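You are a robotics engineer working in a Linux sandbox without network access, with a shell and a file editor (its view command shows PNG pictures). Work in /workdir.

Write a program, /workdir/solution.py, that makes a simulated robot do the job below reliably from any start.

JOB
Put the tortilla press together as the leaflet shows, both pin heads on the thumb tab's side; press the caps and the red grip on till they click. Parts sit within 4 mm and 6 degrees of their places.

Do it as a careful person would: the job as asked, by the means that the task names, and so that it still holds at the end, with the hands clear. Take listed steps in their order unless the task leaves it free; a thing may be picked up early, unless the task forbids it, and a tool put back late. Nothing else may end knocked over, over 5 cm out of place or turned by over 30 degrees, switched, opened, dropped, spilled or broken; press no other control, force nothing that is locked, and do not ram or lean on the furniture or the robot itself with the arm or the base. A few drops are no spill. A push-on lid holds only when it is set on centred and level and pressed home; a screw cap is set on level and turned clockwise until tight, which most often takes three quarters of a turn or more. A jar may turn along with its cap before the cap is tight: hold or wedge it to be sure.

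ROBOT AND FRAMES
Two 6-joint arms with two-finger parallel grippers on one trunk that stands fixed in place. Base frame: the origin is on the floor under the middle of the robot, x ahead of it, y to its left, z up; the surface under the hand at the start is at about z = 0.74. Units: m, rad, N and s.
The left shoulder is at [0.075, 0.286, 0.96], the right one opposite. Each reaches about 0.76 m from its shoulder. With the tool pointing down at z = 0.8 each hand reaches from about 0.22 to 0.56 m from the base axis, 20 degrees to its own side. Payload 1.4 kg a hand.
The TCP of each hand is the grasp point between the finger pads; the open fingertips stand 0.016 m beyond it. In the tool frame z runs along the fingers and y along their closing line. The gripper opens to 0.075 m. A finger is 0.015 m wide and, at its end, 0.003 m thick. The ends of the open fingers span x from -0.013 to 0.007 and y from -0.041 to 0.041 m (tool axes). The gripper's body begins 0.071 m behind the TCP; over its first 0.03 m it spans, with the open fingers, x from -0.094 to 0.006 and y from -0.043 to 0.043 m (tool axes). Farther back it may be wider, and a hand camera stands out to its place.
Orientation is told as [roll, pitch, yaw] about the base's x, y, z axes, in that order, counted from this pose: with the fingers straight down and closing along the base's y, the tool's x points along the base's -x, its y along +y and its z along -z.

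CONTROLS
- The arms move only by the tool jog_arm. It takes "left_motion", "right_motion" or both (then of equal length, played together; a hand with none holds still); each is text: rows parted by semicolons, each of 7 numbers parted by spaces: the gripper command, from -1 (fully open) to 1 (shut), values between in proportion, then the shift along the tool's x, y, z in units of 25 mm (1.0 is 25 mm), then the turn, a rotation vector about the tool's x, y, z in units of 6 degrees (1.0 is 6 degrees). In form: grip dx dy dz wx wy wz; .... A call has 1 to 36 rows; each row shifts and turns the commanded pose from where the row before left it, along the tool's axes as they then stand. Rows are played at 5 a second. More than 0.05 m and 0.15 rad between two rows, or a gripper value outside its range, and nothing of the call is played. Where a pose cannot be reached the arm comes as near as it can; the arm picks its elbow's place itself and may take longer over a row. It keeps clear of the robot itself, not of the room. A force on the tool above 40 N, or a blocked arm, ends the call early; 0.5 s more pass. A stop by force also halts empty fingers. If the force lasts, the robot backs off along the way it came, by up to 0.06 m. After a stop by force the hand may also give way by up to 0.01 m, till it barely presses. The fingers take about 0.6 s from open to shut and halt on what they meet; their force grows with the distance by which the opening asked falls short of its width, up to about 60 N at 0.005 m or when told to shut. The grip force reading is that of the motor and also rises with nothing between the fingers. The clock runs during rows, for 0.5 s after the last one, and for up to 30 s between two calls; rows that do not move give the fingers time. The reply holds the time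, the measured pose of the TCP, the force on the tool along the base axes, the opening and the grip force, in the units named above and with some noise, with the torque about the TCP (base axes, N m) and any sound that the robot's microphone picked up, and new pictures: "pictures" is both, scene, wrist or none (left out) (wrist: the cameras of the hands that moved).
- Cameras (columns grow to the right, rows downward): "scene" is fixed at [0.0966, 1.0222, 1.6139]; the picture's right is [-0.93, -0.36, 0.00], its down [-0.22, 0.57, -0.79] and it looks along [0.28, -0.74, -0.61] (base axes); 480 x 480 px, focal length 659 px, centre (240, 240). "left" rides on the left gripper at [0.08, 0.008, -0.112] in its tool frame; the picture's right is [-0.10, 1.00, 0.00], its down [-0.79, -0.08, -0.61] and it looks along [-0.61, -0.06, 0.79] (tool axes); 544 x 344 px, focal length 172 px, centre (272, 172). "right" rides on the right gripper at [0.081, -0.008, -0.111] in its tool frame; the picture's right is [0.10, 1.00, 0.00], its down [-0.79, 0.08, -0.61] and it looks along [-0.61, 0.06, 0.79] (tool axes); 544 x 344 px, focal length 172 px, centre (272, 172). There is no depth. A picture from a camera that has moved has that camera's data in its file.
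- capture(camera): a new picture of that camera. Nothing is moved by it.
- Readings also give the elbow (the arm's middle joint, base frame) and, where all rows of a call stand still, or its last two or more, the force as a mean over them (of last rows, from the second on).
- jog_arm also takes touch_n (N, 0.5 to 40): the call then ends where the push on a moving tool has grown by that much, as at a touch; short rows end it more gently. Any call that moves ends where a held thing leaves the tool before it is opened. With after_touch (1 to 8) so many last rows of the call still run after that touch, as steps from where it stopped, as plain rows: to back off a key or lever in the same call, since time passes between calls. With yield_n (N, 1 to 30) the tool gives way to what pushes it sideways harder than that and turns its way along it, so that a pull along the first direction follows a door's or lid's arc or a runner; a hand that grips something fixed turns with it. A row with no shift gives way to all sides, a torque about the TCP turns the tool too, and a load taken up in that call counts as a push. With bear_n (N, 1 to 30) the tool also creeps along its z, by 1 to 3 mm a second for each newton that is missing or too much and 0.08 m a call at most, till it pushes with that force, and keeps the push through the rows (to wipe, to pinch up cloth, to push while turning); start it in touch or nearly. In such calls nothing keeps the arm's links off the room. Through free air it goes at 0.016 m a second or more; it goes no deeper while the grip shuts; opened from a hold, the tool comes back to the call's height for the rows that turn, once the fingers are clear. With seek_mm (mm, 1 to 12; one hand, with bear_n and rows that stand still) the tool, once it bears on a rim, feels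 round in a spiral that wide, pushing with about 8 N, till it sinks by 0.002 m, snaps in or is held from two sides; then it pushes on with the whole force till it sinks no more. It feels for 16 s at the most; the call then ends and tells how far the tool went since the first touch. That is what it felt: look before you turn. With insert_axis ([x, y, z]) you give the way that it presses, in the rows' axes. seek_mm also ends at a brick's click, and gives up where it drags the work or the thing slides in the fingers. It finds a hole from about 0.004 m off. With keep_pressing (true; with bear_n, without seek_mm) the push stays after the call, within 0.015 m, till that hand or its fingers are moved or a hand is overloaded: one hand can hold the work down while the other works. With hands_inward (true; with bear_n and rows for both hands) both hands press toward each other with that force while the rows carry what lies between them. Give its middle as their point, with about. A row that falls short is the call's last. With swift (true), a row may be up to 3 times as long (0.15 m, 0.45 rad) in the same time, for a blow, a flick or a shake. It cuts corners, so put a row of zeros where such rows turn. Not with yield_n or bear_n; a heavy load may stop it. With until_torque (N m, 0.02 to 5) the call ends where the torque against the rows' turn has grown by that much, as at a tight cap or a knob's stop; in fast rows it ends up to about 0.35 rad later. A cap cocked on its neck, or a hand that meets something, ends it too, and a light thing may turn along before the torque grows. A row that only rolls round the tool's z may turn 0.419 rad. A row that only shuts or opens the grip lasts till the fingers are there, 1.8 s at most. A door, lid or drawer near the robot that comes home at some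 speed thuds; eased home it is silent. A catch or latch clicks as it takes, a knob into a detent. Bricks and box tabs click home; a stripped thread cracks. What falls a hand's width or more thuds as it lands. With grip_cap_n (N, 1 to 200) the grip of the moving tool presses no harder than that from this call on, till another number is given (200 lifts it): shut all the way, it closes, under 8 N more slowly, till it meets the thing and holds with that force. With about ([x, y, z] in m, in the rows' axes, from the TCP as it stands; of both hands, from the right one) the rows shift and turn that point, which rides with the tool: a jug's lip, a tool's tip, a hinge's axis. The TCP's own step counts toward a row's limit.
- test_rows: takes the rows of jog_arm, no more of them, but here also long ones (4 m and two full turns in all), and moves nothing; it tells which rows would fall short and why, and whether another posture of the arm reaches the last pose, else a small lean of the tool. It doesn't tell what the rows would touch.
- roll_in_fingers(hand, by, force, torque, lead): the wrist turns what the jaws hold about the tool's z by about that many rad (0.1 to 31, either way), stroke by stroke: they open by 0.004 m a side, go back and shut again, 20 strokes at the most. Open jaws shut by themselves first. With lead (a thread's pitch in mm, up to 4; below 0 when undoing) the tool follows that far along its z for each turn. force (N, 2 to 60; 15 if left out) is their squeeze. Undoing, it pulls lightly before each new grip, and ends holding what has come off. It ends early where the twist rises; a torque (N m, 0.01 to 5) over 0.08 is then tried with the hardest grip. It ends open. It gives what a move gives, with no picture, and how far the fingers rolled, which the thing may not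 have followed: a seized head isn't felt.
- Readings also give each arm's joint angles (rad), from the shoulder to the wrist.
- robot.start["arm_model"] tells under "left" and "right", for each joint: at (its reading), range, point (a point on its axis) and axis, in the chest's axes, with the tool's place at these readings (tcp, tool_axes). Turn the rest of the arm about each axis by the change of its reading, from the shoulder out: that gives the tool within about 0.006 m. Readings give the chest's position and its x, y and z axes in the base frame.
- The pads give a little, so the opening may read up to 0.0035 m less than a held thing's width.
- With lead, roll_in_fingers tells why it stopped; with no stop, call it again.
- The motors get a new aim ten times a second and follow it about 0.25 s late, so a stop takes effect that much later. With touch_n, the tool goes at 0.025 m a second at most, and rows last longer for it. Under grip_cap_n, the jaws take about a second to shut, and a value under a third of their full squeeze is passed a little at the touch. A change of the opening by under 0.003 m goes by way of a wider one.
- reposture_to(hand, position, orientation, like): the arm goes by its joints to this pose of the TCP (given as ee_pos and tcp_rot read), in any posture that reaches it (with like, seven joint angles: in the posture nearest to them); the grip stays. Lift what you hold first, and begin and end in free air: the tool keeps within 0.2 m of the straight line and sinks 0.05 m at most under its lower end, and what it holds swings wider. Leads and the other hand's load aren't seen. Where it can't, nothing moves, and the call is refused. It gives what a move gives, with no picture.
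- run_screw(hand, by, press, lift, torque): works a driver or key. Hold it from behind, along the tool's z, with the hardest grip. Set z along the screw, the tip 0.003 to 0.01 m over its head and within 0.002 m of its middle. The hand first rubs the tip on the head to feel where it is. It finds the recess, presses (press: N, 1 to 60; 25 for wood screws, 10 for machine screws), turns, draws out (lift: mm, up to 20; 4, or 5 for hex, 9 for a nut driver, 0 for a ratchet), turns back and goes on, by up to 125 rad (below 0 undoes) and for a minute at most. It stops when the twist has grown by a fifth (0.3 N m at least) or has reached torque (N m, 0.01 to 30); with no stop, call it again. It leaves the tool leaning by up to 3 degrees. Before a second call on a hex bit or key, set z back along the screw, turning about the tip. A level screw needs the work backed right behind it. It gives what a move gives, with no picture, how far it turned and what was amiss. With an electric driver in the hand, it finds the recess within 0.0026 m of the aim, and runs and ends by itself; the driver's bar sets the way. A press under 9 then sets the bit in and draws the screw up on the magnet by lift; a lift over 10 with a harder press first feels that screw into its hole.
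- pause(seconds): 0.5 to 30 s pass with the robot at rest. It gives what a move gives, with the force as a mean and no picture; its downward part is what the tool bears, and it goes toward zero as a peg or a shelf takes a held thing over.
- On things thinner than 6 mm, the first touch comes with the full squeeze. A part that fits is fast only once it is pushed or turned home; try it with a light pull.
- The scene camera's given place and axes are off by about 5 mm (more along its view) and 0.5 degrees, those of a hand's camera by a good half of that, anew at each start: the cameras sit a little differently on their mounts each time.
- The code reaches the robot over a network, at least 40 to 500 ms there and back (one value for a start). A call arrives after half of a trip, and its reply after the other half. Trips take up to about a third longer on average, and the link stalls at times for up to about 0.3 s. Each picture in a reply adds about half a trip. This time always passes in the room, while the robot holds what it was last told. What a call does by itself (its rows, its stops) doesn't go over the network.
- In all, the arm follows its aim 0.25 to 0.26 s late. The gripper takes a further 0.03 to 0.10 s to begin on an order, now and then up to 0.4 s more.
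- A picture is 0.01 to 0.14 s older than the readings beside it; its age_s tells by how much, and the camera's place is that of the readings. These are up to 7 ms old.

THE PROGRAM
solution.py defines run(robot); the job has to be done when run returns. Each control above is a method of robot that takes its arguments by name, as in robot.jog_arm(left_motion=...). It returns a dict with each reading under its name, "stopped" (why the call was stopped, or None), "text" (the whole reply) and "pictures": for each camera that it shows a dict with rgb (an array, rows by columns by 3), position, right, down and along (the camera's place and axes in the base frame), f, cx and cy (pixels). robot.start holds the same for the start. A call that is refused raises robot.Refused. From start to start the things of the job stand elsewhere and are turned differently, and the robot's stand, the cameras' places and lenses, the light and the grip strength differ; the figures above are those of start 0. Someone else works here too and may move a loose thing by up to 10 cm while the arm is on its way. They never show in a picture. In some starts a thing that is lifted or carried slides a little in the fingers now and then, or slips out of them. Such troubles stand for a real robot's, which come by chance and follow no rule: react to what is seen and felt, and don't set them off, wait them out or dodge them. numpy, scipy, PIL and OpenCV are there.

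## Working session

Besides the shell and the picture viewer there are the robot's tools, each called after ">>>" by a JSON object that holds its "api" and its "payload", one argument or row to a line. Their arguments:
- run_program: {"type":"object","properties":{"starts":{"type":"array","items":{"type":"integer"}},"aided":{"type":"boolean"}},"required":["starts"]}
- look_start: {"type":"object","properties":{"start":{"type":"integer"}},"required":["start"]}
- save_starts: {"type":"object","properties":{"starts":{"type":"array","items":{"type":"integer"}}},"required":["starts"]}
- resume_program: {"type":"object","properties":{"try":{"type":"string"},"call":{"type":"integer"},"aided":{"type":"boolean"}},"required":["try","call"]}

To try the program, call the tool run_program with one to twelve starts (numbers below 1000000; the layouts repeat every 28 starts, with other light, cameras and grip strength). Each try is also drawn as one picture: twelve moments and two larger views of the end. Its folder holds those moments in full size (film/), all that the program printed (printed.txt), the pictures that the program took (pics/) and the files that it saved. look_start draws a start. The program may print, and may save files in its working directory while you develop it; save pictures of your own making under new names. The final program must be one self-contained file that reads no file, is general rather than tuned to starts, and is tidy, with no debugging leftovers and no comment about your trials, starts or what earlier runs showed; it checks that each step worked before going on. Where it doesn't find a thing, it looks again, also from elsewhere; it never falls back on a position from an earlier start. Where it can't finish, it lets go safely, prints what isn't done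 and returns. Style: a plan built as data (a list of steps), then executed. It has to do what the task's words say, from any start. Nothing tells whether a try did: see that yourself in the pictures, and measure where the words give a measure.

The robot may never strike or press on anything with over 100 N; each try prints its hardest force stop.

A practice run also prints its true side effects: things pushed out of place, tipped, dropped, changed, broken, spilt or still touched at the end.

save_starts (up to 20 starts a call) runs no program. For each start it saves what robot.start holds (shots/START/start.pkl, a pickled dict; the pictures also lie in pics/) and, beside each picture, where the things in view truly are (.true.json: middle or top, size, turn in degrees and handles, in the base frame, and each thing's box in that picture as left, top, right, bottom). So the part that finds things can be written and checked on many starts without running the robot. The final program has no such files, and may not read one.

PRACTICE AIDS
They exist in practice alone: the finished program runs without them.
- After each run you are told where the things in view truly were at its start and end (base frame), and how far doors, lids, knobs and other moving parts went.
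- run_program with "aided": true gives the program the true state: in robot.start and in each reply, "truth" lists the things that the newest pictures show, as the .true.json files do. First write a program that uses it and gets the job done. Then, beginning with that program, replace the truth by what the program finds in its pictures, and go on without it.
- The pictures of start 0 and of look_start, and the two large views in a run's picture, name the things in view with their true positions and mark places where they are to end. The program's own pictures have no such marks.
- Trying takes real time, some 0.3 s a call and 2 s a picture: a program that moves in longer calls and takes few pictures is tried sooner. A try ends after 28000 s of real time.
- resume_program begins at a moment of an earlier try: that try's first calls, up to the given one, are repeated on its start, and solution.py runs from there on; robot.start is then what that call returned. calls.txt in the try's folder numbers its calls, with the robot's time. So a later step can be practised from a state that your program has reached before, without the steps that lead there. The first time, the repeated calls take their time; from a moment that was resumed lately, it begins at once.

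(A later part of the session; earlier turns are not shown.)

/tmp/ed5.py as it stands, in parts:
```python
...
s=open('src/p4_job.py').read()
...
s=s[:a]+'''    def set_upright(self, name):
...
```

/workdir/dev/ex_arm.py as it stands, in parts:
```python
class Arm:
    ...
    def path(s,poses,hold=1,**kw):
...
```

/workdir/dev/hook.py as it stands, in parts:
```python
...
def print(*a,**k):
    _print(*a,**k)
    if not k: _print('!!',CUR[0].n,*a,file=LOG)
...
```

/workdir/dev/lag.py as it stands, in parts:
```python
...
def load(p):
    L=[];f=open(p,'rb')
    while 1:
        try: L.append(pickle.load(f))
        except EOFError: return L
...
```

>>> {"api": "run_program", "payload": {
  "starts": [16812,16813,16814,16815,16817,16819,16820,16822,16824,16825,16826,16827],
  "aided": false
}}

```text
start 16812: the program ran to its end; ended at 1008 s after 763 calls; force stops 0; side effects: none; picture: runs/061_start16812/film.png
truly, at the start (base frame, m): press base middle [0.522, -0.031, 0.775], turned -103.0 degrees; press lid middle [0.536, 0.276, 0.769], turned -91.0 degrees; press lever middle [0.525, 0.154, 0.767], turned -91.0 degrees; brass pin middle [0.45, -0.259, 0.757], turned -180.0 degrees; brass pin middle [0.505, -0.259, 0.757], turned -180.0 degrees; lever grip middle [0.612, -0.255, 0.759], turned -180.0 degrees; pin cap middle [0.559, -0.212, 0.757], turned 180.0 degrees; pin cap middle [0.559, -0.272, 0.757], turned 180.0 degrees; lid board middle [0.526, 0.239, 0.748], turned -91.0 degrees; pin board middle [0.525, -0.255, 0.746], turned -90.0 degrees
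truly, at the end (base frame, m): press base middle [0.36, 0.0, 0.775], turned -90.0 degrees; press lid middle [0.374, -0.004, 0.773], turned -89.0 degrees; press lever middle [0.354, 0.0, 0.797], turned -90.0 degrees; brass pin middle [0.457, 0.0, 0.77], turned -180.0 degrees; lever grip middle [0.437, 0.001, 0.795], turned -90.0 degrees; pin cap middle [0.456, 0.041, 0.77], turned -180.0 degrees; pin cap middle [0.262, 0.04, 0.796], turned -180.0 degrees; pin board middle [0.533, -0.254, 0.746], turned -90.0 degrees; lid board middle [0.526, 0.239, 0.748], turned -91.0 degrees
The press is put together.

start 16813: the program ran to its end; ended at 1341 s after 837 calls; force stops 0; side effects: none; picture: runs/061_start16813/film.png
truly, at the start (base frame, m): press base middle [0.547, 0.084, 0.775], turned -88.0 degrees; press lid middle [0.537, 0.382, 0.769], turned -87.0 degrees; press lever middle [0.533, 0.259, 0.767], turned -87.0 degrees; brass pin middle [0.45, -0.159, 0.757], turned -180.0 degrees; brass pin middle [0.505, -0.159, 0.757], turned -180.0 degrees; lever grip middle [0.612, -0.155, 0.759], turned -180.0 degrees; pin cap middle [0.559, -0.112, 0.757], turned 180.0 degrees; pin cap middle [0.559, -0.172, 0.757], turned 180.0 degrees; lid board middle [0.53, 0.344, 0.748], turned -87.0 degrees; pin board middle [0.525, -0.155, 0.746], turned -90.0 degrees
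truly, at the end (base frame, m): press base middle [0.321, 0.092, 0.775], turned -100.0 degrees; press lid middle [0.335, 0.086, 0.773], turned -99.0 degrees; press lever middle [0.315, 0.092, 0.797], turned -101.0 degrees; brass pin middle [0.416, 0.075, 0.77], turned -9.0 degrees; brass pin middle [0.224, 0.102, 0.796], turned 171.0 degrees; lever grip middle [0.613, -0.155, 0.759], turned 180.0 degrees; pin cap middle [0.423, 0.115, 0.77], turned -9.0 degrees; pin cap middle [0.394, 0.11, 0.777], turned 48.0 degrees; lid board middle [0.53, 0.344, 0.748], turned -87.0 degrees; pin board middle [0.526, -0.154, 0.746], turned -90.0 degrees
draw the base within reach: the base does not show where it was
press the near cap on: the right hand was held back on its way
press the near cap on: the near cap is not between the fingers
press the near cap on: the near cap does not show where it was
press the near cap on: the right hand does not get where it is sent
press the near cap on: the right hand does not get where it is sent
press the near cap on: the right hand does not get where it is sent
press the near cap on: the right hand does not get where it is sent
press the near cap on: the right hand does not get where it is sent
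Not done: press the near cap on; press the red grip on; take the hands clear

start 16814: the program ran to its end; ended at 1066 s after 695 calls; force stops 0; side effects: none; picture: runs/061_start16814/film.png
truly, at the start (base frame, m): press base middle [0.517, 0.016, 0.775], turned -92.0 degrees; press lid middle [0.55, 0.316, 0.769], turned -91.0 degrees; press lever middle [0.537, 0.194, 0.767], turned -91.0 degrees; brass pin middle [0.45, -0.209, 0.757], turned -180.0 degrees; brass pin middle [0.505, -0.209, 0.757], turned -180.0 degrees; lever grip middle [0.612, -0.205, 0.759], turned -180.0 degrees; pin cap middle [0.559, -0.162, 0.757], turned 180.0 degrees; pin cap middle [0.559, -0.222, 0.757], turned 180.0 degrees; pin board middle [0.525, -0.205, 0.746], turned -90.0 degrees; lid board middle [0.539, 0.279, 0.748], turned -91.0 degrees
truly, at the end (base frame, m): press base middle [0.362, 0.007, 0.775], turned -89.0 degrees; press lid middle [0.377, 0.004, 0.773], turned -89.0 degrees; press lever middle [0.355, 0.007, 0.797], turned -89.0 degrees; brass pin middle [0.459, 0.007, 0.77], turned -180.0 degrees; lever grip middle [0.439, 0.008, 0.795], turned -89.0 degrees; pin cap middle [0.459, 0.048, 0.77], turned 0.0 degrees; pin cap middle [0.264, 0.046, 0.796], turned 1.0 degrees; lid board middle [0.539, 0.279, 0.748], turned -91.0 degrees; pin board middle [0.524, -0.205, 0.746], turned -90.0 degrees
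The press is put together.

start 16815: the program ran to its end; ended at 956 s after 692 calls; force stops 0; side effects: none; picture: runs/061_start16815/film.png
truly, at the start (base frame, m): press base middle [0.51, 0.04, 0.775], turned -82.0 degrees; press lid middle [0.55, 0.321, 0.769], turned -91.0 degrees; press lever middle [0.537, 0.199, 0.767], turned -91.0 degrees; brass pin middle [0.45, -0.209, 0.757], turned -180.0 degrees; brass pin middle [0.505, -0.209, 0.757], turned -180.0 degrees; lever grip middle [0.612, -0.205, 0.759], turned -180.0 degrees; pin cap middle [0.559, -0.162, 0.757], turned 180.0 degrees; pin cap middle [0.559, -0.222, 0.757], turned 180.0 degrees; lid board middle [0.54, 0.284, 0.748], turned -91.0 degrees; pin board middle [0.525, -0.205, 0.746], turned -90.0 degrees
truly, at the end (base frame, m): press base middle [0.367, 0.004, 0.775], turned -90.0 degrees; press lid middle [0.382, 0.001, 0.773], turned -90.0 degrees; press lever middle [0.361, 0.004, 0.797], turned -89.0 degrees; brass pin middle [0.464, 0.004, 0.77], turned -180.0 degrees; lever grip middle [0.445, 0.005, 0.795], turned -89.0 degrees; pin cap middle [0.464, 0.045, 0.77], turned 0.0 degrees; pin cap middle [0.269, 0.043, 0.796], turned -179.0 degrees; lid board middle [0.54, 0.284, 0.748], turned -91.0 degrees; pin board middle [0.524, -0.205, 0.746], turned -90.0 degrees
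The press is put together.

start 16817: the program ran to its end; ended at 1367 s after 799 calls; force stops 0; side effects: none; picture: runs/061_start16817/film.png
truly, at the start (base frame, m): press base middle [0.528, 0.101, 0.775], turned -109.0 degrees; press lid middle [0.532, 0.425, 0.769], turned -90.0 degrees; press lever middle [0.522, 0.303, 0.767], turned -90.0 degrees; brass pin middle [0.45, -0.109, 0.757], turned -180.0 degrees; brass pin middle [0.505, -0.109, 0.757], turned -180.0 degrees; lever grip middle [0.612, -0.105, 0.759], turned -180.0 degrees; pin cap middle [0.559, -0.062, 0.757], turned 180.0 degrees; pin cap middle [0.559, -0.122, 0.757], turned 180.0 degrees; lid board middle [0.522, 0.388, 0.748], turned -90.0 degrees; pin board middle [0.525, -0.105, 0.746], turned -90.0 degrees
truly, at the end (base frame, m): press base middle [0.344, 0.058, 0.775], turned -89.0 degrees; press lid middle [0.359, 0.055, 0.773], turned -88.0 degrees; press lever middle [0.338, 0.059, 0.797], turned -88.0 degrees; brass pin middle [0.441, 0.06, 0.77], turned -179.0 degrees; brass pin middle [0.246, 0.055, 0.796], turned -179.0 degrees; lever grip middle [0.421, 0.061, 0.795], turned -88.0 degrees; pin cap middle [0.246, 0.096, 0.796], turned -179.0 degrees; pin cap middle [0.44, 0.101, 0.77], turned -179.0 degrees; lid board middle [0.522, 0.388, 0.748], turned -90.0 degrees; pin board middle [0.527, -0.105, 0.746], turned -90.0 degrees
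press the red grip on: the grip sticks 55 mm before its place
The press is put together.

start 16819: the program ran to its end; ended at 902 s after 685 calls; force stops 0; side effects: none; picture: runs/061_start16819/film.png
truly, at the start (base frame, m): press base middle [0.546, 0.072, 0.775], turned -91.0 degrees; press lid middle [0.535, 0.385, 0.769], turned -91.0 degrees; press lever middle [0.522, 0.263, 0.767], turned -91.0 degrees; brass pin middle [0.45, -0.159, 0.757], turned -180.0 degrees; brass pin middle [0.505, -0.159, 0.757], turned -180.0 degrees; lever grip middle [0.612, -0.155, 0.759], turned -180.0 degrees; pin cap middle [0.559, -0.112, 0.757], turned 180.0 degrees; pin cap middle [0.559, -0.172, 0.757], turned 180.0 degrees; lid board middle [0.525, 0.348, 0.748], turned -91.0 degrees; pin board middle [0.525, -0.155, 0.746], turned -90.0 degrees
truly, at the end (base frame, m): press base middle [0.366, 0.036, 0.775], turned -89.0 degrees; press lid middle [0.381, 0.032, 0.773], turned -88.0 degrees; press lever middle [0.36, 0.037, 0.797], turned -88.0 degrees; brass pin middle [0.464, 0.037, 0.77], turned -179.0 degrees; brass pin middle [0.269, 0.033, 0.796], turned 1.0 degrees; lever grip middle [0.444, 0.04, 0.795], turned -88.0 degrees; pin cap middle [0.463, 0.078, 0.77], turned -179.0 degrees; pin cap middle [0.268, 0.074, 0.796], turned -179.0 degrees; lid board middle [0.525, 0.348, 0.748], turned -91.0 degrees; pin board middle [0.523, -0.155, 0.746], turned -90.0 degrees
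The press is put together.

start 16820: the program ran to its end; ended at 1202 s after 753 calls; force stops 0; side effects: none; picture: runs/061_start16820/film.png
truly, at the start (base frame, m): press base middle [0.527, 0.021, 0.775], turned -99.0 degrees; press lid middle [0.553, 0.342, 0.769], turned -95.0 degrees; press lever middle [0.533, 0.221, 0.767], turned -95.0 degrees; brass pin middle [0.45, -0.209, 0.757], turned -180.0 degrees; brass pin middle [0.505, -0.209, 0.757], turned -180.0 degrees; lever grip middle [0.612, -0.205, 0.759], turned -180.0 degrees; pin cap middle [0.559, -0.162, 0.757], turned 180.0 degrees; pin cap middle [0.559, -0.222, 0.757], turned 180.0 degrees; pin board middle [0.525, -0.205, 0.746], turned -90.0 degrees; lid board middle [0.541, 0.306, 0.748], turned -95.0 degrees
truly, at the end (base frame, m): press base middle [0.363, 0.005, 0.775], turned -89.0 degrees; press lid middle [0.377, 0.002, 0.773], turned -88.0 degrees; press lever middle [0.356, 0.005, 0.797], turned -88.0 degrees; brass pin middle [0.459, 0.007, 0.77], turned -179.0 degrees; brass pin middle [0.265, 0.002, 0.796], turned -179.0 degrees; lever grip middle [0.44, 0.007, 0.795], turned -88.0 degrees; pin cap middle [0.458, 0.048, 0.77], turned -179.0 degrees; pin cap middle [0.264, 0.043, 0.796], turned 1.0 degrees; lid board middle [0.541, 0.306, 0.748], turned -95.0 degrees; pin board middle [0.523, -0.205, 0.746], turned -90.0 degrees
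The press is put together.

start 16822: the program ran to its end; ended at 937 s after 675 calls; force stops 0; side effects: none; picture: runs/061_start16822/film.png
truly, at the start (base frame, m): press base middle [0.537, -0.044, 0.775], turned -90.0 degrees; press lid middle [0.548, 0.23, 0.769], turned -91.0 degrees; press lever middle [0.536, 0.108, 0.767], turned -91.0 degrees; brass pin middle [0.45, -0.309, 0.757], turned -180.0 degrees; brass pin middle [0.505, -0.309, 0.757], turned -180.0 degrees; lever grip middle [0.612, -0.305, 0.759], turned -180.0 degrees; pin cap middle [0.559, -0.262, 0.757], turned 180.0 degrees; pin cap middle [0.559, -0.322, 0.757], turned 180.0 degrees; lid board middle [0.538, 0.193, 0.748], turned -91.0 degrees; pin board middle [0.525, -0.305, 0.746], turned -90.0 degrees
truly, at the end (base frame, m): press base middle [0.349, -0.004, 0.775], turned -87.0 degrees; press lid middle [0.363, -0.007, 0.773], turned -87.0 degrees; press lever middle [0.342, -0.004, 0.797], turned -87.0 degrees; brass pin middle [0.445, -0.001, 0.77], turned -178.0 degrees; lever grip middle [0.426, 0.0, 0.795], turned -87.0 degrees; pin cap middle [0.444, 0.04, 0.77], turned -178.0 degrees; pin cap middle [0.25, 0.032, 0.796], turned -177.0 degrees; pin board middle [0.525, -0.305, 0.746], turned -90.0 degrees; lid board middle [0.538, 0.193, 0.748], turned -91.0 degrees
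The press is put together.

start 16824: the program ran to its end; ended at 1097 s after 707 calls; force stops 0; side effects: none; picture: runs/061_start16824/film.png
truly, at the start (base frame, m): press base middle [0.496, -0.096, 0.775], turned -92.0 degrees; press lid middle [0.554, 0.224, 0.769], turned -94.0 degrees; press lever middle [0.535, 0.102, 0.767], turned -94.0 degrees; brass pin middle [0.45, -0.309, 0.757], turned -180.0 degrees; brass pin middle [0.505, -0.309, 0.757], turned -180.0 degrees; lever grip middle [0.612, -0.305, 0.759], turned -180.0 degrees; pin cap middle [0.559, -0.262, 0.757], turned 180.0 degrees; pin cap middle [0.559, -0.322, 0.757], turned 180.0 degrees; lid board middle [0.542, 0.187, 0.748], turned -94.0 degrees; pin board middle [0.525, -0.305, 0.746], turned -90.0 degrees
truly, at the end (base frame, m): press base middle [0.344, -0.051, 0.775], turned -92.0 degrees; press lid middle [0.358, -0.054, 0.773], turned -93.0 degrees; press lever middle [0.338, -0.051, 0.797], turned -92.0 degrees; brass pin middle [0.441, -0.055, 0.77], turned 178.0 degrees; brass pin middle [0.247, -0.048, 0.796], turned 178.0 degrees; lever grip middle [0.421, -0.054, 0.795], turned -92.0 degrees; pin cap middle [0.442, -0.014, 0.77], turned 178.0 degrees; pin cap middle [0.248, -0.007, 0.796], turned -2.0 degrees; pin board middle [0.527, -0.305, 0.746], turned -90.0 degrees; lid board middle [0.542, 0.187, 0.748], turned -94.0 degrees
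The press is put together.

start 16825: the program ran to its end; ended at 987 s after 717 calls; force stops 0; side effects: none; picture: runs/061_start16825/film.png
truly, at the start (base frame, m): press base middle [0.515, -0.001, 0.775], turned -88.0 degrees; press lid middle [0.54, 0.324, 0.769], turned -89.0 degrees; press lever middle [0.531, 0.202, 0.767], turned -89.0 degrees; brass pin middle [0.45, -0.209, 0.757], turned -180.0 degrees; brass pin middle [0.505, -0.209, 0.757], turned -180.0 degrees; lever grip middle [0.612, -0.205, 0.759], turned -180.0 degrees; pin cap middle [0.559, -0.162, 0.757], turned 180.0 degrees; pin cap middle [0.559, -0.222, 0.757], turned 180.0 degrees; lid board middle [0.531, 0.287, 0.748], turned -89.0 degrees; pin board middle [0.525, -0.205, 0.746], turned -90.0 degrees
truly, at the end (base frame, m): press base middle [0.327, 0.011, 0.775], turned -93.0 degrees; press lid middle [0.342, 0.007, 0.773], turned -92.0 degrees; press lever middle [0.321, 0.012, 0.797], turned -92.0 degrees; brass pin middle [0.424, 0.005, 0.77], turned 177.0 degrees; brass pin middle [0.23, 0.015, 0.796], turned 177.0 degrees; lever grip middle [0.405, 0.008, 0.795], turned -92.0 degrees; pin cap middle [0.232, 0.056, 0.796], turned -3.0 degrees; pin cap middle [0.426, 0.046, 0.77], turned -3.0 degrees; lid board middle [0.531, 0.287, 0.748], turned -89.0 degrees; pin board middle [0.534, -0.203, 0.746], turned -90.0 degrees
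The press is put together.

start 16826: the program ran to its end; ended at 899 s after 713 calls; force stops 0; side effects: none; picture: runs/061_start16826/film.png
truly, at the start (base frame, m): press base middle [0.535, -0.006, 0.775], turned -78.0 degrees; press lid middle [0.54, 0.319, 0.769], turned -88.0 degrees; press lever middle [0.533, 0.196, 0.767], turned -88.0 degrees; brass pin middle [0.45, -0.209, 0.757], turned -180.0 degrees; brass pin middle [0.505, -0.209, 0.757], turned -180.0 degrees; lever grip middle [0.612, -0.205, 0.759], turned -180.0 degrees; pin cap middle [0.559, -0.162, 0.757], turned 180.0 degrees; pin cap middle [0.559, -0.222, 0.757], turned 180.0 degrees; pin board middle [0.525, -0.205, 0.746], turned -90.0 degrees; lid board middle [0.531, 0.281, 0.748], turned -88.0 degrees
truly, at the end (base frame, m): press base middle [0.362, -0.005, 0.775], turned -92.0 degrees; press lid middle [0.377, -0.009, 0.773], turned -92.0 degrees; press lever middle [0.356, -0.003, 0.797], turned -91.0 degrees; brass pin middle [0.46, -0.01, 0.77], turned -2.0 degrees; lever grip middle [0.44, -0.005, 0.795], turned -91.0 degrees; pin cap middle [0.461, 0.031, 0.77], turned 178.0 degrees; pin cap middle [0.266, 0.039, 0.796], turned 178.0 degrees; lid board middle [0.531, 0.281, 0.748], turned -88.0 degrees; pin board middle [0.524, -0.205, 0.746], turned -90.0 degrees
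draw the base within reach: the base does not show where it was
The press is put together.

start 16827: the program ran to its end; ended at 1044 s after 758 calls; force stops 0; side effects: none; picture: runs/061_start16827/film.png
truly, at the start (base frame, m): press base middle [0.524, 0.02, 0.775], turned -91.0 degrees; press lid middle [0.537, 0.33, 0.769], turned -84.0 degrees; press lever middle [0.539, 0.207, 0.767], turned -84.0 degrees; brass pin middle [0.45, -0.209, 0.757], turned -180.0 degrees; brass pin middle [0.505, -0.209, 0.757], turned -180.0 degrees; lever grip middle [0.612, -0.205, 0.759], turned -180.0 degrees; pin cap middle [0.559, -0.162, 0.757], turned 180.0 degrees; pin cap middle [0.559, -0.222, 0.757], turned 180.0 degrees; lid board middle [0.531, 0.292, 0.748], turned -84.0 degrees; pin board middle [0.525, -0.205, 0.746], turned -90.0 degrees
truly, at the end (base frame, m): press base middle [0.357, 0.009, 0.775], turned -89.0 degrees; press lid middle [0.372, 0.005, 0.773], turned -88.0 degrees; press lever middle [0.351, 0.008, 0.797], turned -88.0 degrees; brass pin middle [0.454, 0.011, 0.77], turned -178.0 degrees; brass pin middle [0.26, 0.005, 0.796], turned -178.0 degrees; lever grip middle [0.434, 0.011, 0.795], turned -88.0 degrees; pin cap middle [0.259, 0.046, 0.796], turned -179.0 degrees; pin cap middle [0.453, 0.052, 0.77], turned -178.0 degrees; lid board middle [0.531, 0.292, 0.748], turned -84.0 degrees; pin board middle [0.526, -0.204, 0.746], turned -90.0 degrees
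The press is put together.
```

```bash
cd /workdir; cat > dev/seq.py <<'EOF'
import json,glob,os,sys,numpy as np
np.set_printoptions(precision=0,suppress=True)
run='/workdir/runs/'+sys.argv[1];a,b=int(sys.argv[2]),int(sys.argv[3])
C=[l.split() for l in open(run+'/calls.txt')];caps=[int(c[0]) for c in C if c[-1]=='capture']
names=sorted((os.path.basename(f)[:-4] for f in glob.glob(run+'/pics/*.png') if '/000_' not in f),key=lambda s:int(s.split('_')[0]))
for c in C:
    n=int(c[0])
    if a<=n<=b:
        if n in caps:
            nm=names[caps.index(n)];j=json.load(open(f'{run}/pics/{nm}.json'));print(f'\n{n} {c[1]}s {nm}',np.array(j['position'])*1000,np.array(j['along'])*100,end=' ')
        else: print(c[-1][0]+c[1].split('.')[0],end=' ')
EOF
python3 dev/seq.py 061_start16813 520 840
```

```text
520 804.0s 572_left [400. 151. 828.] [  -5. -100.    0.] 
521 804.5s 573_right [ 253. -111.  837.] [-10.  99. -10.] j807 j809 j811 j817 r818 j819 j824 j826 
530 826.6s 583_right [ 444. -183.  908.] [ 89.   9. -45.] j829 
532 829.5s 585_right [ 442. -178.  866.] [ 89.  10. -44.] j831 
534 832.0s 587_right [ 442. -178.  842.] [ 89.  11. -44.] j833 j835 j837 
538 837.6s 591_right [ 441. -180.  839.] [ 89.  10. -44.] j839 j841 j844 
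542 844.7s 595_right [ 439. -180.  894.] [ 89.   9. -44.] j851 
544 851.7s 597_right [246. 113. 922.] [ 88.  20. -44.] j854 
546 855.0s 599_right [239. 108. 877.] [ 87.  20. -45.] j857 j858 j860 
550 860.8s 603_right [237. 110. 876.] [ 87.  20. -45.] j863 
552 863.3s 605_right [236. 112. 864.] [ 88.  20. -43.] j865 
554 866.0s 607_right [234. 111. 863.] [ 88.  20. -44.] j868 j870 j873 
558 873.3s 612_right [235. 110. 950.] [ 87.  20. -44.] j879 r880 j881 j886 j888 
564 888.4s 618_left [378. 255. 908.] [ -9. -93. -36.] j891 
566 891.3s 620_left [378. 250. 862.] [ -8. -93. -36.] j893 
568 893.9s 622_left [379. 247. 838.] [-10. -93. -36.] j896 j898 j900 
572 901.2s 626_left [377. 248. 897.] [-10. -93. -36.] j905 
574 905.5s 628_left [258. 275. 881.] [ -6. -92. -39.] j907 j913 
577 913.4s 631_right [ 258. -145.  860.] [-10.  99. -12.] j916 
579 916.4s 634_right [ 254. -124.  838.] [ -9.  99. -10.] j918 j920 j922 j923 j925 
585 925.7s 640_left [256. 275. 881.] [ -6. -92. -40.] 
586 926.3s 641_right [ 254. -120.  836.] [-10.  99. -10.] j928 j930 
589 930.5s 644_left [256. 275. 880.] [ -6. -92. -40.] 
590 931.0s 645_right [ 254. -121.  837.] [ -9.  99. -10.] j933 j935 
593 935.8s 648_left [256. 276. 880.] [ -6. -92. -40.] 
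594 936.3s 649_right [ 254. -112.  838.] [-10.  99. -10.] j939 j941 
597 941.6s 652_left [256. 276. 880.] [ -6. -92. -40.] 
598 942.1s 653_right [ 255. -111.  839.] [-10.  99. -10.] 
599 943.3s 654_left [256. 276. 880.] [ -6. -92. -40.] 
600 943.8s 655_right [ 255. -111.  839.] [-10.  99. -10.] j946 
602 946.7s 657_left [255. 276. 880.] [ -6. -92. -40.] j949 
604 949.6s 659_left [259. 253. 861.] [ -6. -91. -41.] j951 j953 
607 954.1s 662_left [259. 250. 864.] [ -6. -91. -40.] j956 j958 
610 958.7s 665_left [260. 246. 864.] [ -6. -91. -42.] j960 j962 
613 963.0s 668_left [258. 242. 864.] [ -6. -90. -43.] j965 j967 
616 967.5s 672_left [258. 241. 865.] [ -6. -90. -43.] j969 j971 
619 971.8s 675_left [258. 240. 864.] [ -6. -90. -43.] j974 j975 
622 976.2s 678_left [259. 239. 864.] [ -7. -90. -43.] j978 j980 j982 
626 982.5s 682_left [258. 235. 864.] [ -6. -90. -44.] 
627 983.1s 683_left [258. 234. 864.] [ -6. -90. -44.] j985 j987 j989 j990 j992 j994 j996 j998 j1000 j1002 j1004 j1006 j1008 j1011 j1013 j1015 j1017 r1018 j1019 j1021 j1024 r1025 j1026 j1031 r1032 j1033 j1037 j1039 j1041 j1043 j1044 j1047 j1049 j1051 j1053 j1055 j1057 
665 1057.8s 722_left [380. 249. 906.] [ -7. -93. -36.] j1062 
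667 1062.8s 724_left [391. 261. 862.] [-11. -93. -34.] j1065 
669 1065.5s 726_left [391. 256. 860.] [-14. -93. -35.] j1068 
671 1068.4s 728_left [391. 255. 837.] [-15. -92. -36.] j1070 j1072 
674 1072.5s 732_left [393. 256. 838.] [-15. -92. -37.] j1076 j1077 
677 1077.9s 735_left [405. 254. 838.] [-24. -90. -36.] j1081 j1083 j1086 j1087 j1089 j1090 
684 1091.1s 742_left [407. 256. 908.] [-23. -90. -36.] j1094 j1095 j1101 j1103 
689 1104.0s 747_left [ 246.   80. 1007.] [ 73.  -4. -68.] j1108 r1110 j1111 j1117 j1119 
695 1119.8s 753_right [267. 162. 883.] [ 98. -15. -11.] j1122 
697 1123.0s 755_right [262. 160. 835.] [ 99. -12. -10.] j1125 
699 1125.8s 757_right [272. 169. 818.] [ 99. -13.  -5.] j1127 j1129 j1131 j1132 j1134 j1136 j1137 
707 1138.0s 766_right [274. 169. 814.] [ 99. -13.  -6.] j1139 j1141 j1143 j1144 j1146 j1148 j1149 
715 1150.2s 774_right [272. 172. 813.] [ 99. -13.  -5.] j1151 j1154 r1155 j1156 j1160 j1162 
722 1162.3s 781_right [270. 163. 894.] [ 96. -13. -23.] j1165 
724 1165.5s 783_right [275. 159. 848.] [ 96. -13. -23.] j1167 
726 1168.2s 785_right [275. 159. 845.] [ 97. -13. -22.] j1170 j1171 j1173 j1175 j1176 j1178 j1180 
734 1180.4s 793_right [274. 159. 842.] [ 97. -12. -21.] j1182 j1183 j1185 j1187 j1188 j1190 j1192 
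742 1192.6s 802_right [274. 159. 842.] [ 97. -12. -21.] j1194 j1196 r1197 j1198 j1201 j1203 
749 1203.9s 809_right [280. 162. 891.] [ 97. -12. -23.] j1206 
751 1207.1s 811_right [275. 154. 846.] [ 96. -12. -23.] j1209 j1210 j1212 
755 1212.5s 815_right [277. 155. 847.] [ 97. -12. -23.] j1214 
757 1215.0s 817_right [278. 155. 843.] [ 97. -12. -23.] j1216 j1218 j1220 j1222 j1223 j1225 j1227 
765 1227.3s 825_right [277. 156. 839.] [ 97. -13. -22.] j1229 j1230 j1232 j1234 j1235 j1237 j1239 
773 1239.5s 833_right [277. 156. 840.] [ 97. -13. -22.] j1241 j1243 r1244 j1245 j1249 j1250 
780 1251.1s 840_right [278. 158. 891.] [ 96. -13. -23.] j1254 
782 1254.4s 843_right [281. 162. 848.] [ 97. -13. -23.] j1256 j1257 
785 1258.3s 846_right [280. 160. 848.] [ 97. -12. -22.] j1260 
787 1260.9s 848_right [280. 161. 844.] [ 97. -13. -21.] j1262 j1264 j1266 j1267 j1269 j1271 j1272 
795 1273.1s 856_right [279. 161. 843.] [ 97. -12. -21.] j1275 j1276 j1278 j1280 j1281 j1283 j1285 
803 1285.3s 864_right [279. 161. 843.] [ 97. -12. -21.] j1286 j1289 r1290 j1291 j1294 j1295 
810 1296.1s 871_right [277. 158. 892.] [ 96. -13. -23.] j1299 
812 1299.3s 873_right [278. 155. 848.] [ 97. -10. -22.] j1301 
814 1302.0s 875_right [280. 158. 846.] [ 97. -11. -22.] j1303 j1305 j1307 j1308 j1310 j1312 j1313 
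822 1314.2s 883_right [279. 160. 841.] [ 97. -12. -19.] j1316 j1317 j1319 j1321 j1322 j1324 j1326 
830 1326.3s 892_right [279. 160. 841.] [ 97. -12. -19.] j1327 j1330 r1331 j1332 j1338 r1339 j1340 
```

```bash
cd /workdir && cmp solution.py solution_059.py && echo same && wc -l solution.py src/*.py && ls runs | tail -30
```

```text
same
  1852 solution.py
   280 src/p1_shapes.py
   482 src/p2_vision.py
   370 src/p3_arm.py
   677 src/p4_job.py
    43 src/p5_run.py
  3704 total
058_start5620
058_start5621
058_start5622
058_start5627
058_start8411
059_start16800
059_start16801
059_start16802
059_start16803
059_start16804
059_start16805
059_start16806
059_start16807
059_start16808
059_start16809
059_start16810
059_start16811
060_start16801
061_start16812
061_start16813
061_start16814
061_start16815
061_start16817
061_start16819
061_start16820
061_start16822
061_start16824
061_start16825
061_start16826
061_start16827
```

```bash
cd /workdir && cat runs/061_start16813/printed.txt; python3 dev/seq.py 061_start16813 600 800 | cut -c1-170
```

```text
draw the base within reach: the base does not show where it was
press the near cap on: the right hand was held back on its way
press the near cap on: the near cap is not between the fingers
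press the near cap on: the near cap does not show where it was
press the near cap on: the right hand does not get where it is sent
press the near cap on: the right hand does not get where it is sent
press the near cap on: the right hand does not get where it is sent
press the near cap on: the right hand does not get where it is sent
press the near cap on: the right hand does not get where it is sent
Not done: press the near cap on; press the red grip on; take the hands clear

600 943.8s 655_right [ 255. -111.  839.] [-10.  99. -10.] j946 
602 946.7s 657_left [255. 276. 880.] [ -6. -92. -40.] j949 
604 949.6s 659_left [259. 253. 861.] [ -6. -91. -41.] j951 j953 
607 954.1s 662_left [259. 250. 864.] [ -6. -91. -40.] j956 j958 
610 958.7s 665_left [260. 246. 864.] [ -6. -91. -42.] j960 j962 
613 963.0s 668_left [258. 242. 864.] [ -6. -90. -43.] j965 j967 
616 967.5s 672_left [258. 241. 865.] [ -6. -90. -43.] j969 j971 
619 971.8s 675_left [258. 240. 864.] [ -6. -90. -43.] j974 j975 
622 976.2s 678_left [259. 239. 864.] [ -7. -90. -43.] j978 j980 j982 
626 982.5s 682_left [258. 235. 864.] [ -6. -90. -44.] 
627 983.1s 683_left [258. 234. 864.] [ -6. -90. -44.] j985 j987 j989 j990 j992 j994 j996 j998 j1000 j1002 j1004 j1006 j1008 j1011 j1013 j1015 j1017 r1018 j1019 j1021 j102
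665 1057.8s 722_left [380. 249. 906.] [ -7. -93. -36.] j1062 
667 1062.8s 724_left [391. 261. 862.] [-11. -93. -34.] j1065 
669 1065.5s 726_left [391. 256. 860.] [-14. -93. -35.] j1068 
671 1068.4s 728_left [391. 255. 837.] [-15. -92. -36.] j1070 j1072 
674 1072.5s 732_left [393. 256. 838.] [-15. -92. -37.] j1076 j1077 
677 1077.9s 735_left [405. 254. 838.] [-24. -90. -36.] j1081 j1083 j1086 j1087 j1089 j1090 
684 1091.1s 742_left [407. 256. 908.] [-23. -90. -36.] j1094 j1095 j1101 j1103 
689 1104.0s 747_left [ 246.   80. 1007.] [ 73.  -4. -68.] j1108 r1110 j1111 j1117 j1119 
695 1119.8s 753_right [267. 162. 883.] [ 98. -15. -11.] j1122 
697 1123.0s 755_right [262. 160. 835.] [ 99. -12. -10.] j1125 
699 1125.8s 757_right [272. 169. 818.] [ 99. -13.  -5.] j1127 j1129 j1131 j1132 j1134 j1136 j1137 
707 1138.0s 766_right [274. 169. 814.] [ 99. -13.  -6.] j1139 j1141 j1143 j1144 j1146 j1148 j1149 
715 1150.2s 774_right [272. 172. 813.] [ 99. -13.  -5.] j1151 j1154 r1155 j1156 j1160 j1162 
722 1162.3s 781_right [270. 163. 894.] [ 96. -13. -23.] j1165 
724 1165.5s 783_right [275. 159. 848.] [ 96. -13. -23.] j1167 
726 1168.2s 785_right [275. 159. 845.] [ 97. -13. -22.] j1170 j1171 j1173 j1175 j1176 j1178 j1180 
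734 1180.4s 793_right [274. 159. 842.] [ 97. -12. -21.] j1182 j1183 j1185 j1187 j1188 j1190 j1192 
742 1192.6s 802_right [274. 159. 842.] [ 97. -12. -21.] j1194 j1196 r1197 j1198 j1201 j1203 
749 1203.9s 809_right [280. 162. 891.] [ 97. -12. -23.] j1206 
751 1207.1s 811_right [275. 154. 846.] [ 96. -12. -23.] j1209 j1210 j1212 
755 1212.5s 815_right [277. 155. 847.] [ 97. -12. -23.] j1214 
757 1215.0s 817_right [278. 155. 843.] [ 97. -12. -23.] j1216 j1218 j1220 j1222 j1223 j1225 j1227 
765 1227.3s 825_right [277. 156. 839.] [ 97. -13. -22.] j1229 j1230 j1232 j1234 j1235 j1237 j1239 
773 1239.5s 833_right [277. 156. 840.] [ 97. -13. -22.] j1241 j1243 r1244 j1245 j1249 j1250 
780 1251.1s 840_right [278. 158. 891.] [ 96. -13. -23.] j1254 
782 1254.4s 843_right [281. 162. 848.] [ 97. -13. -23.] j1256 j1257 
785 1258.3s 846_right [280. 160. 848.] [ 97. -12. -22.] j1260 
787 1260.9s 848_right [280. 161. 844.] [ 97. -13. -21.] j1262 j1264 j1266 j1267 j1269 j1271 j1272 
795 1273.1s 856_right [279. 161. 843.] [ 97. -12. -21.] j1275 j1276 j1278 j1280 j1281 
```

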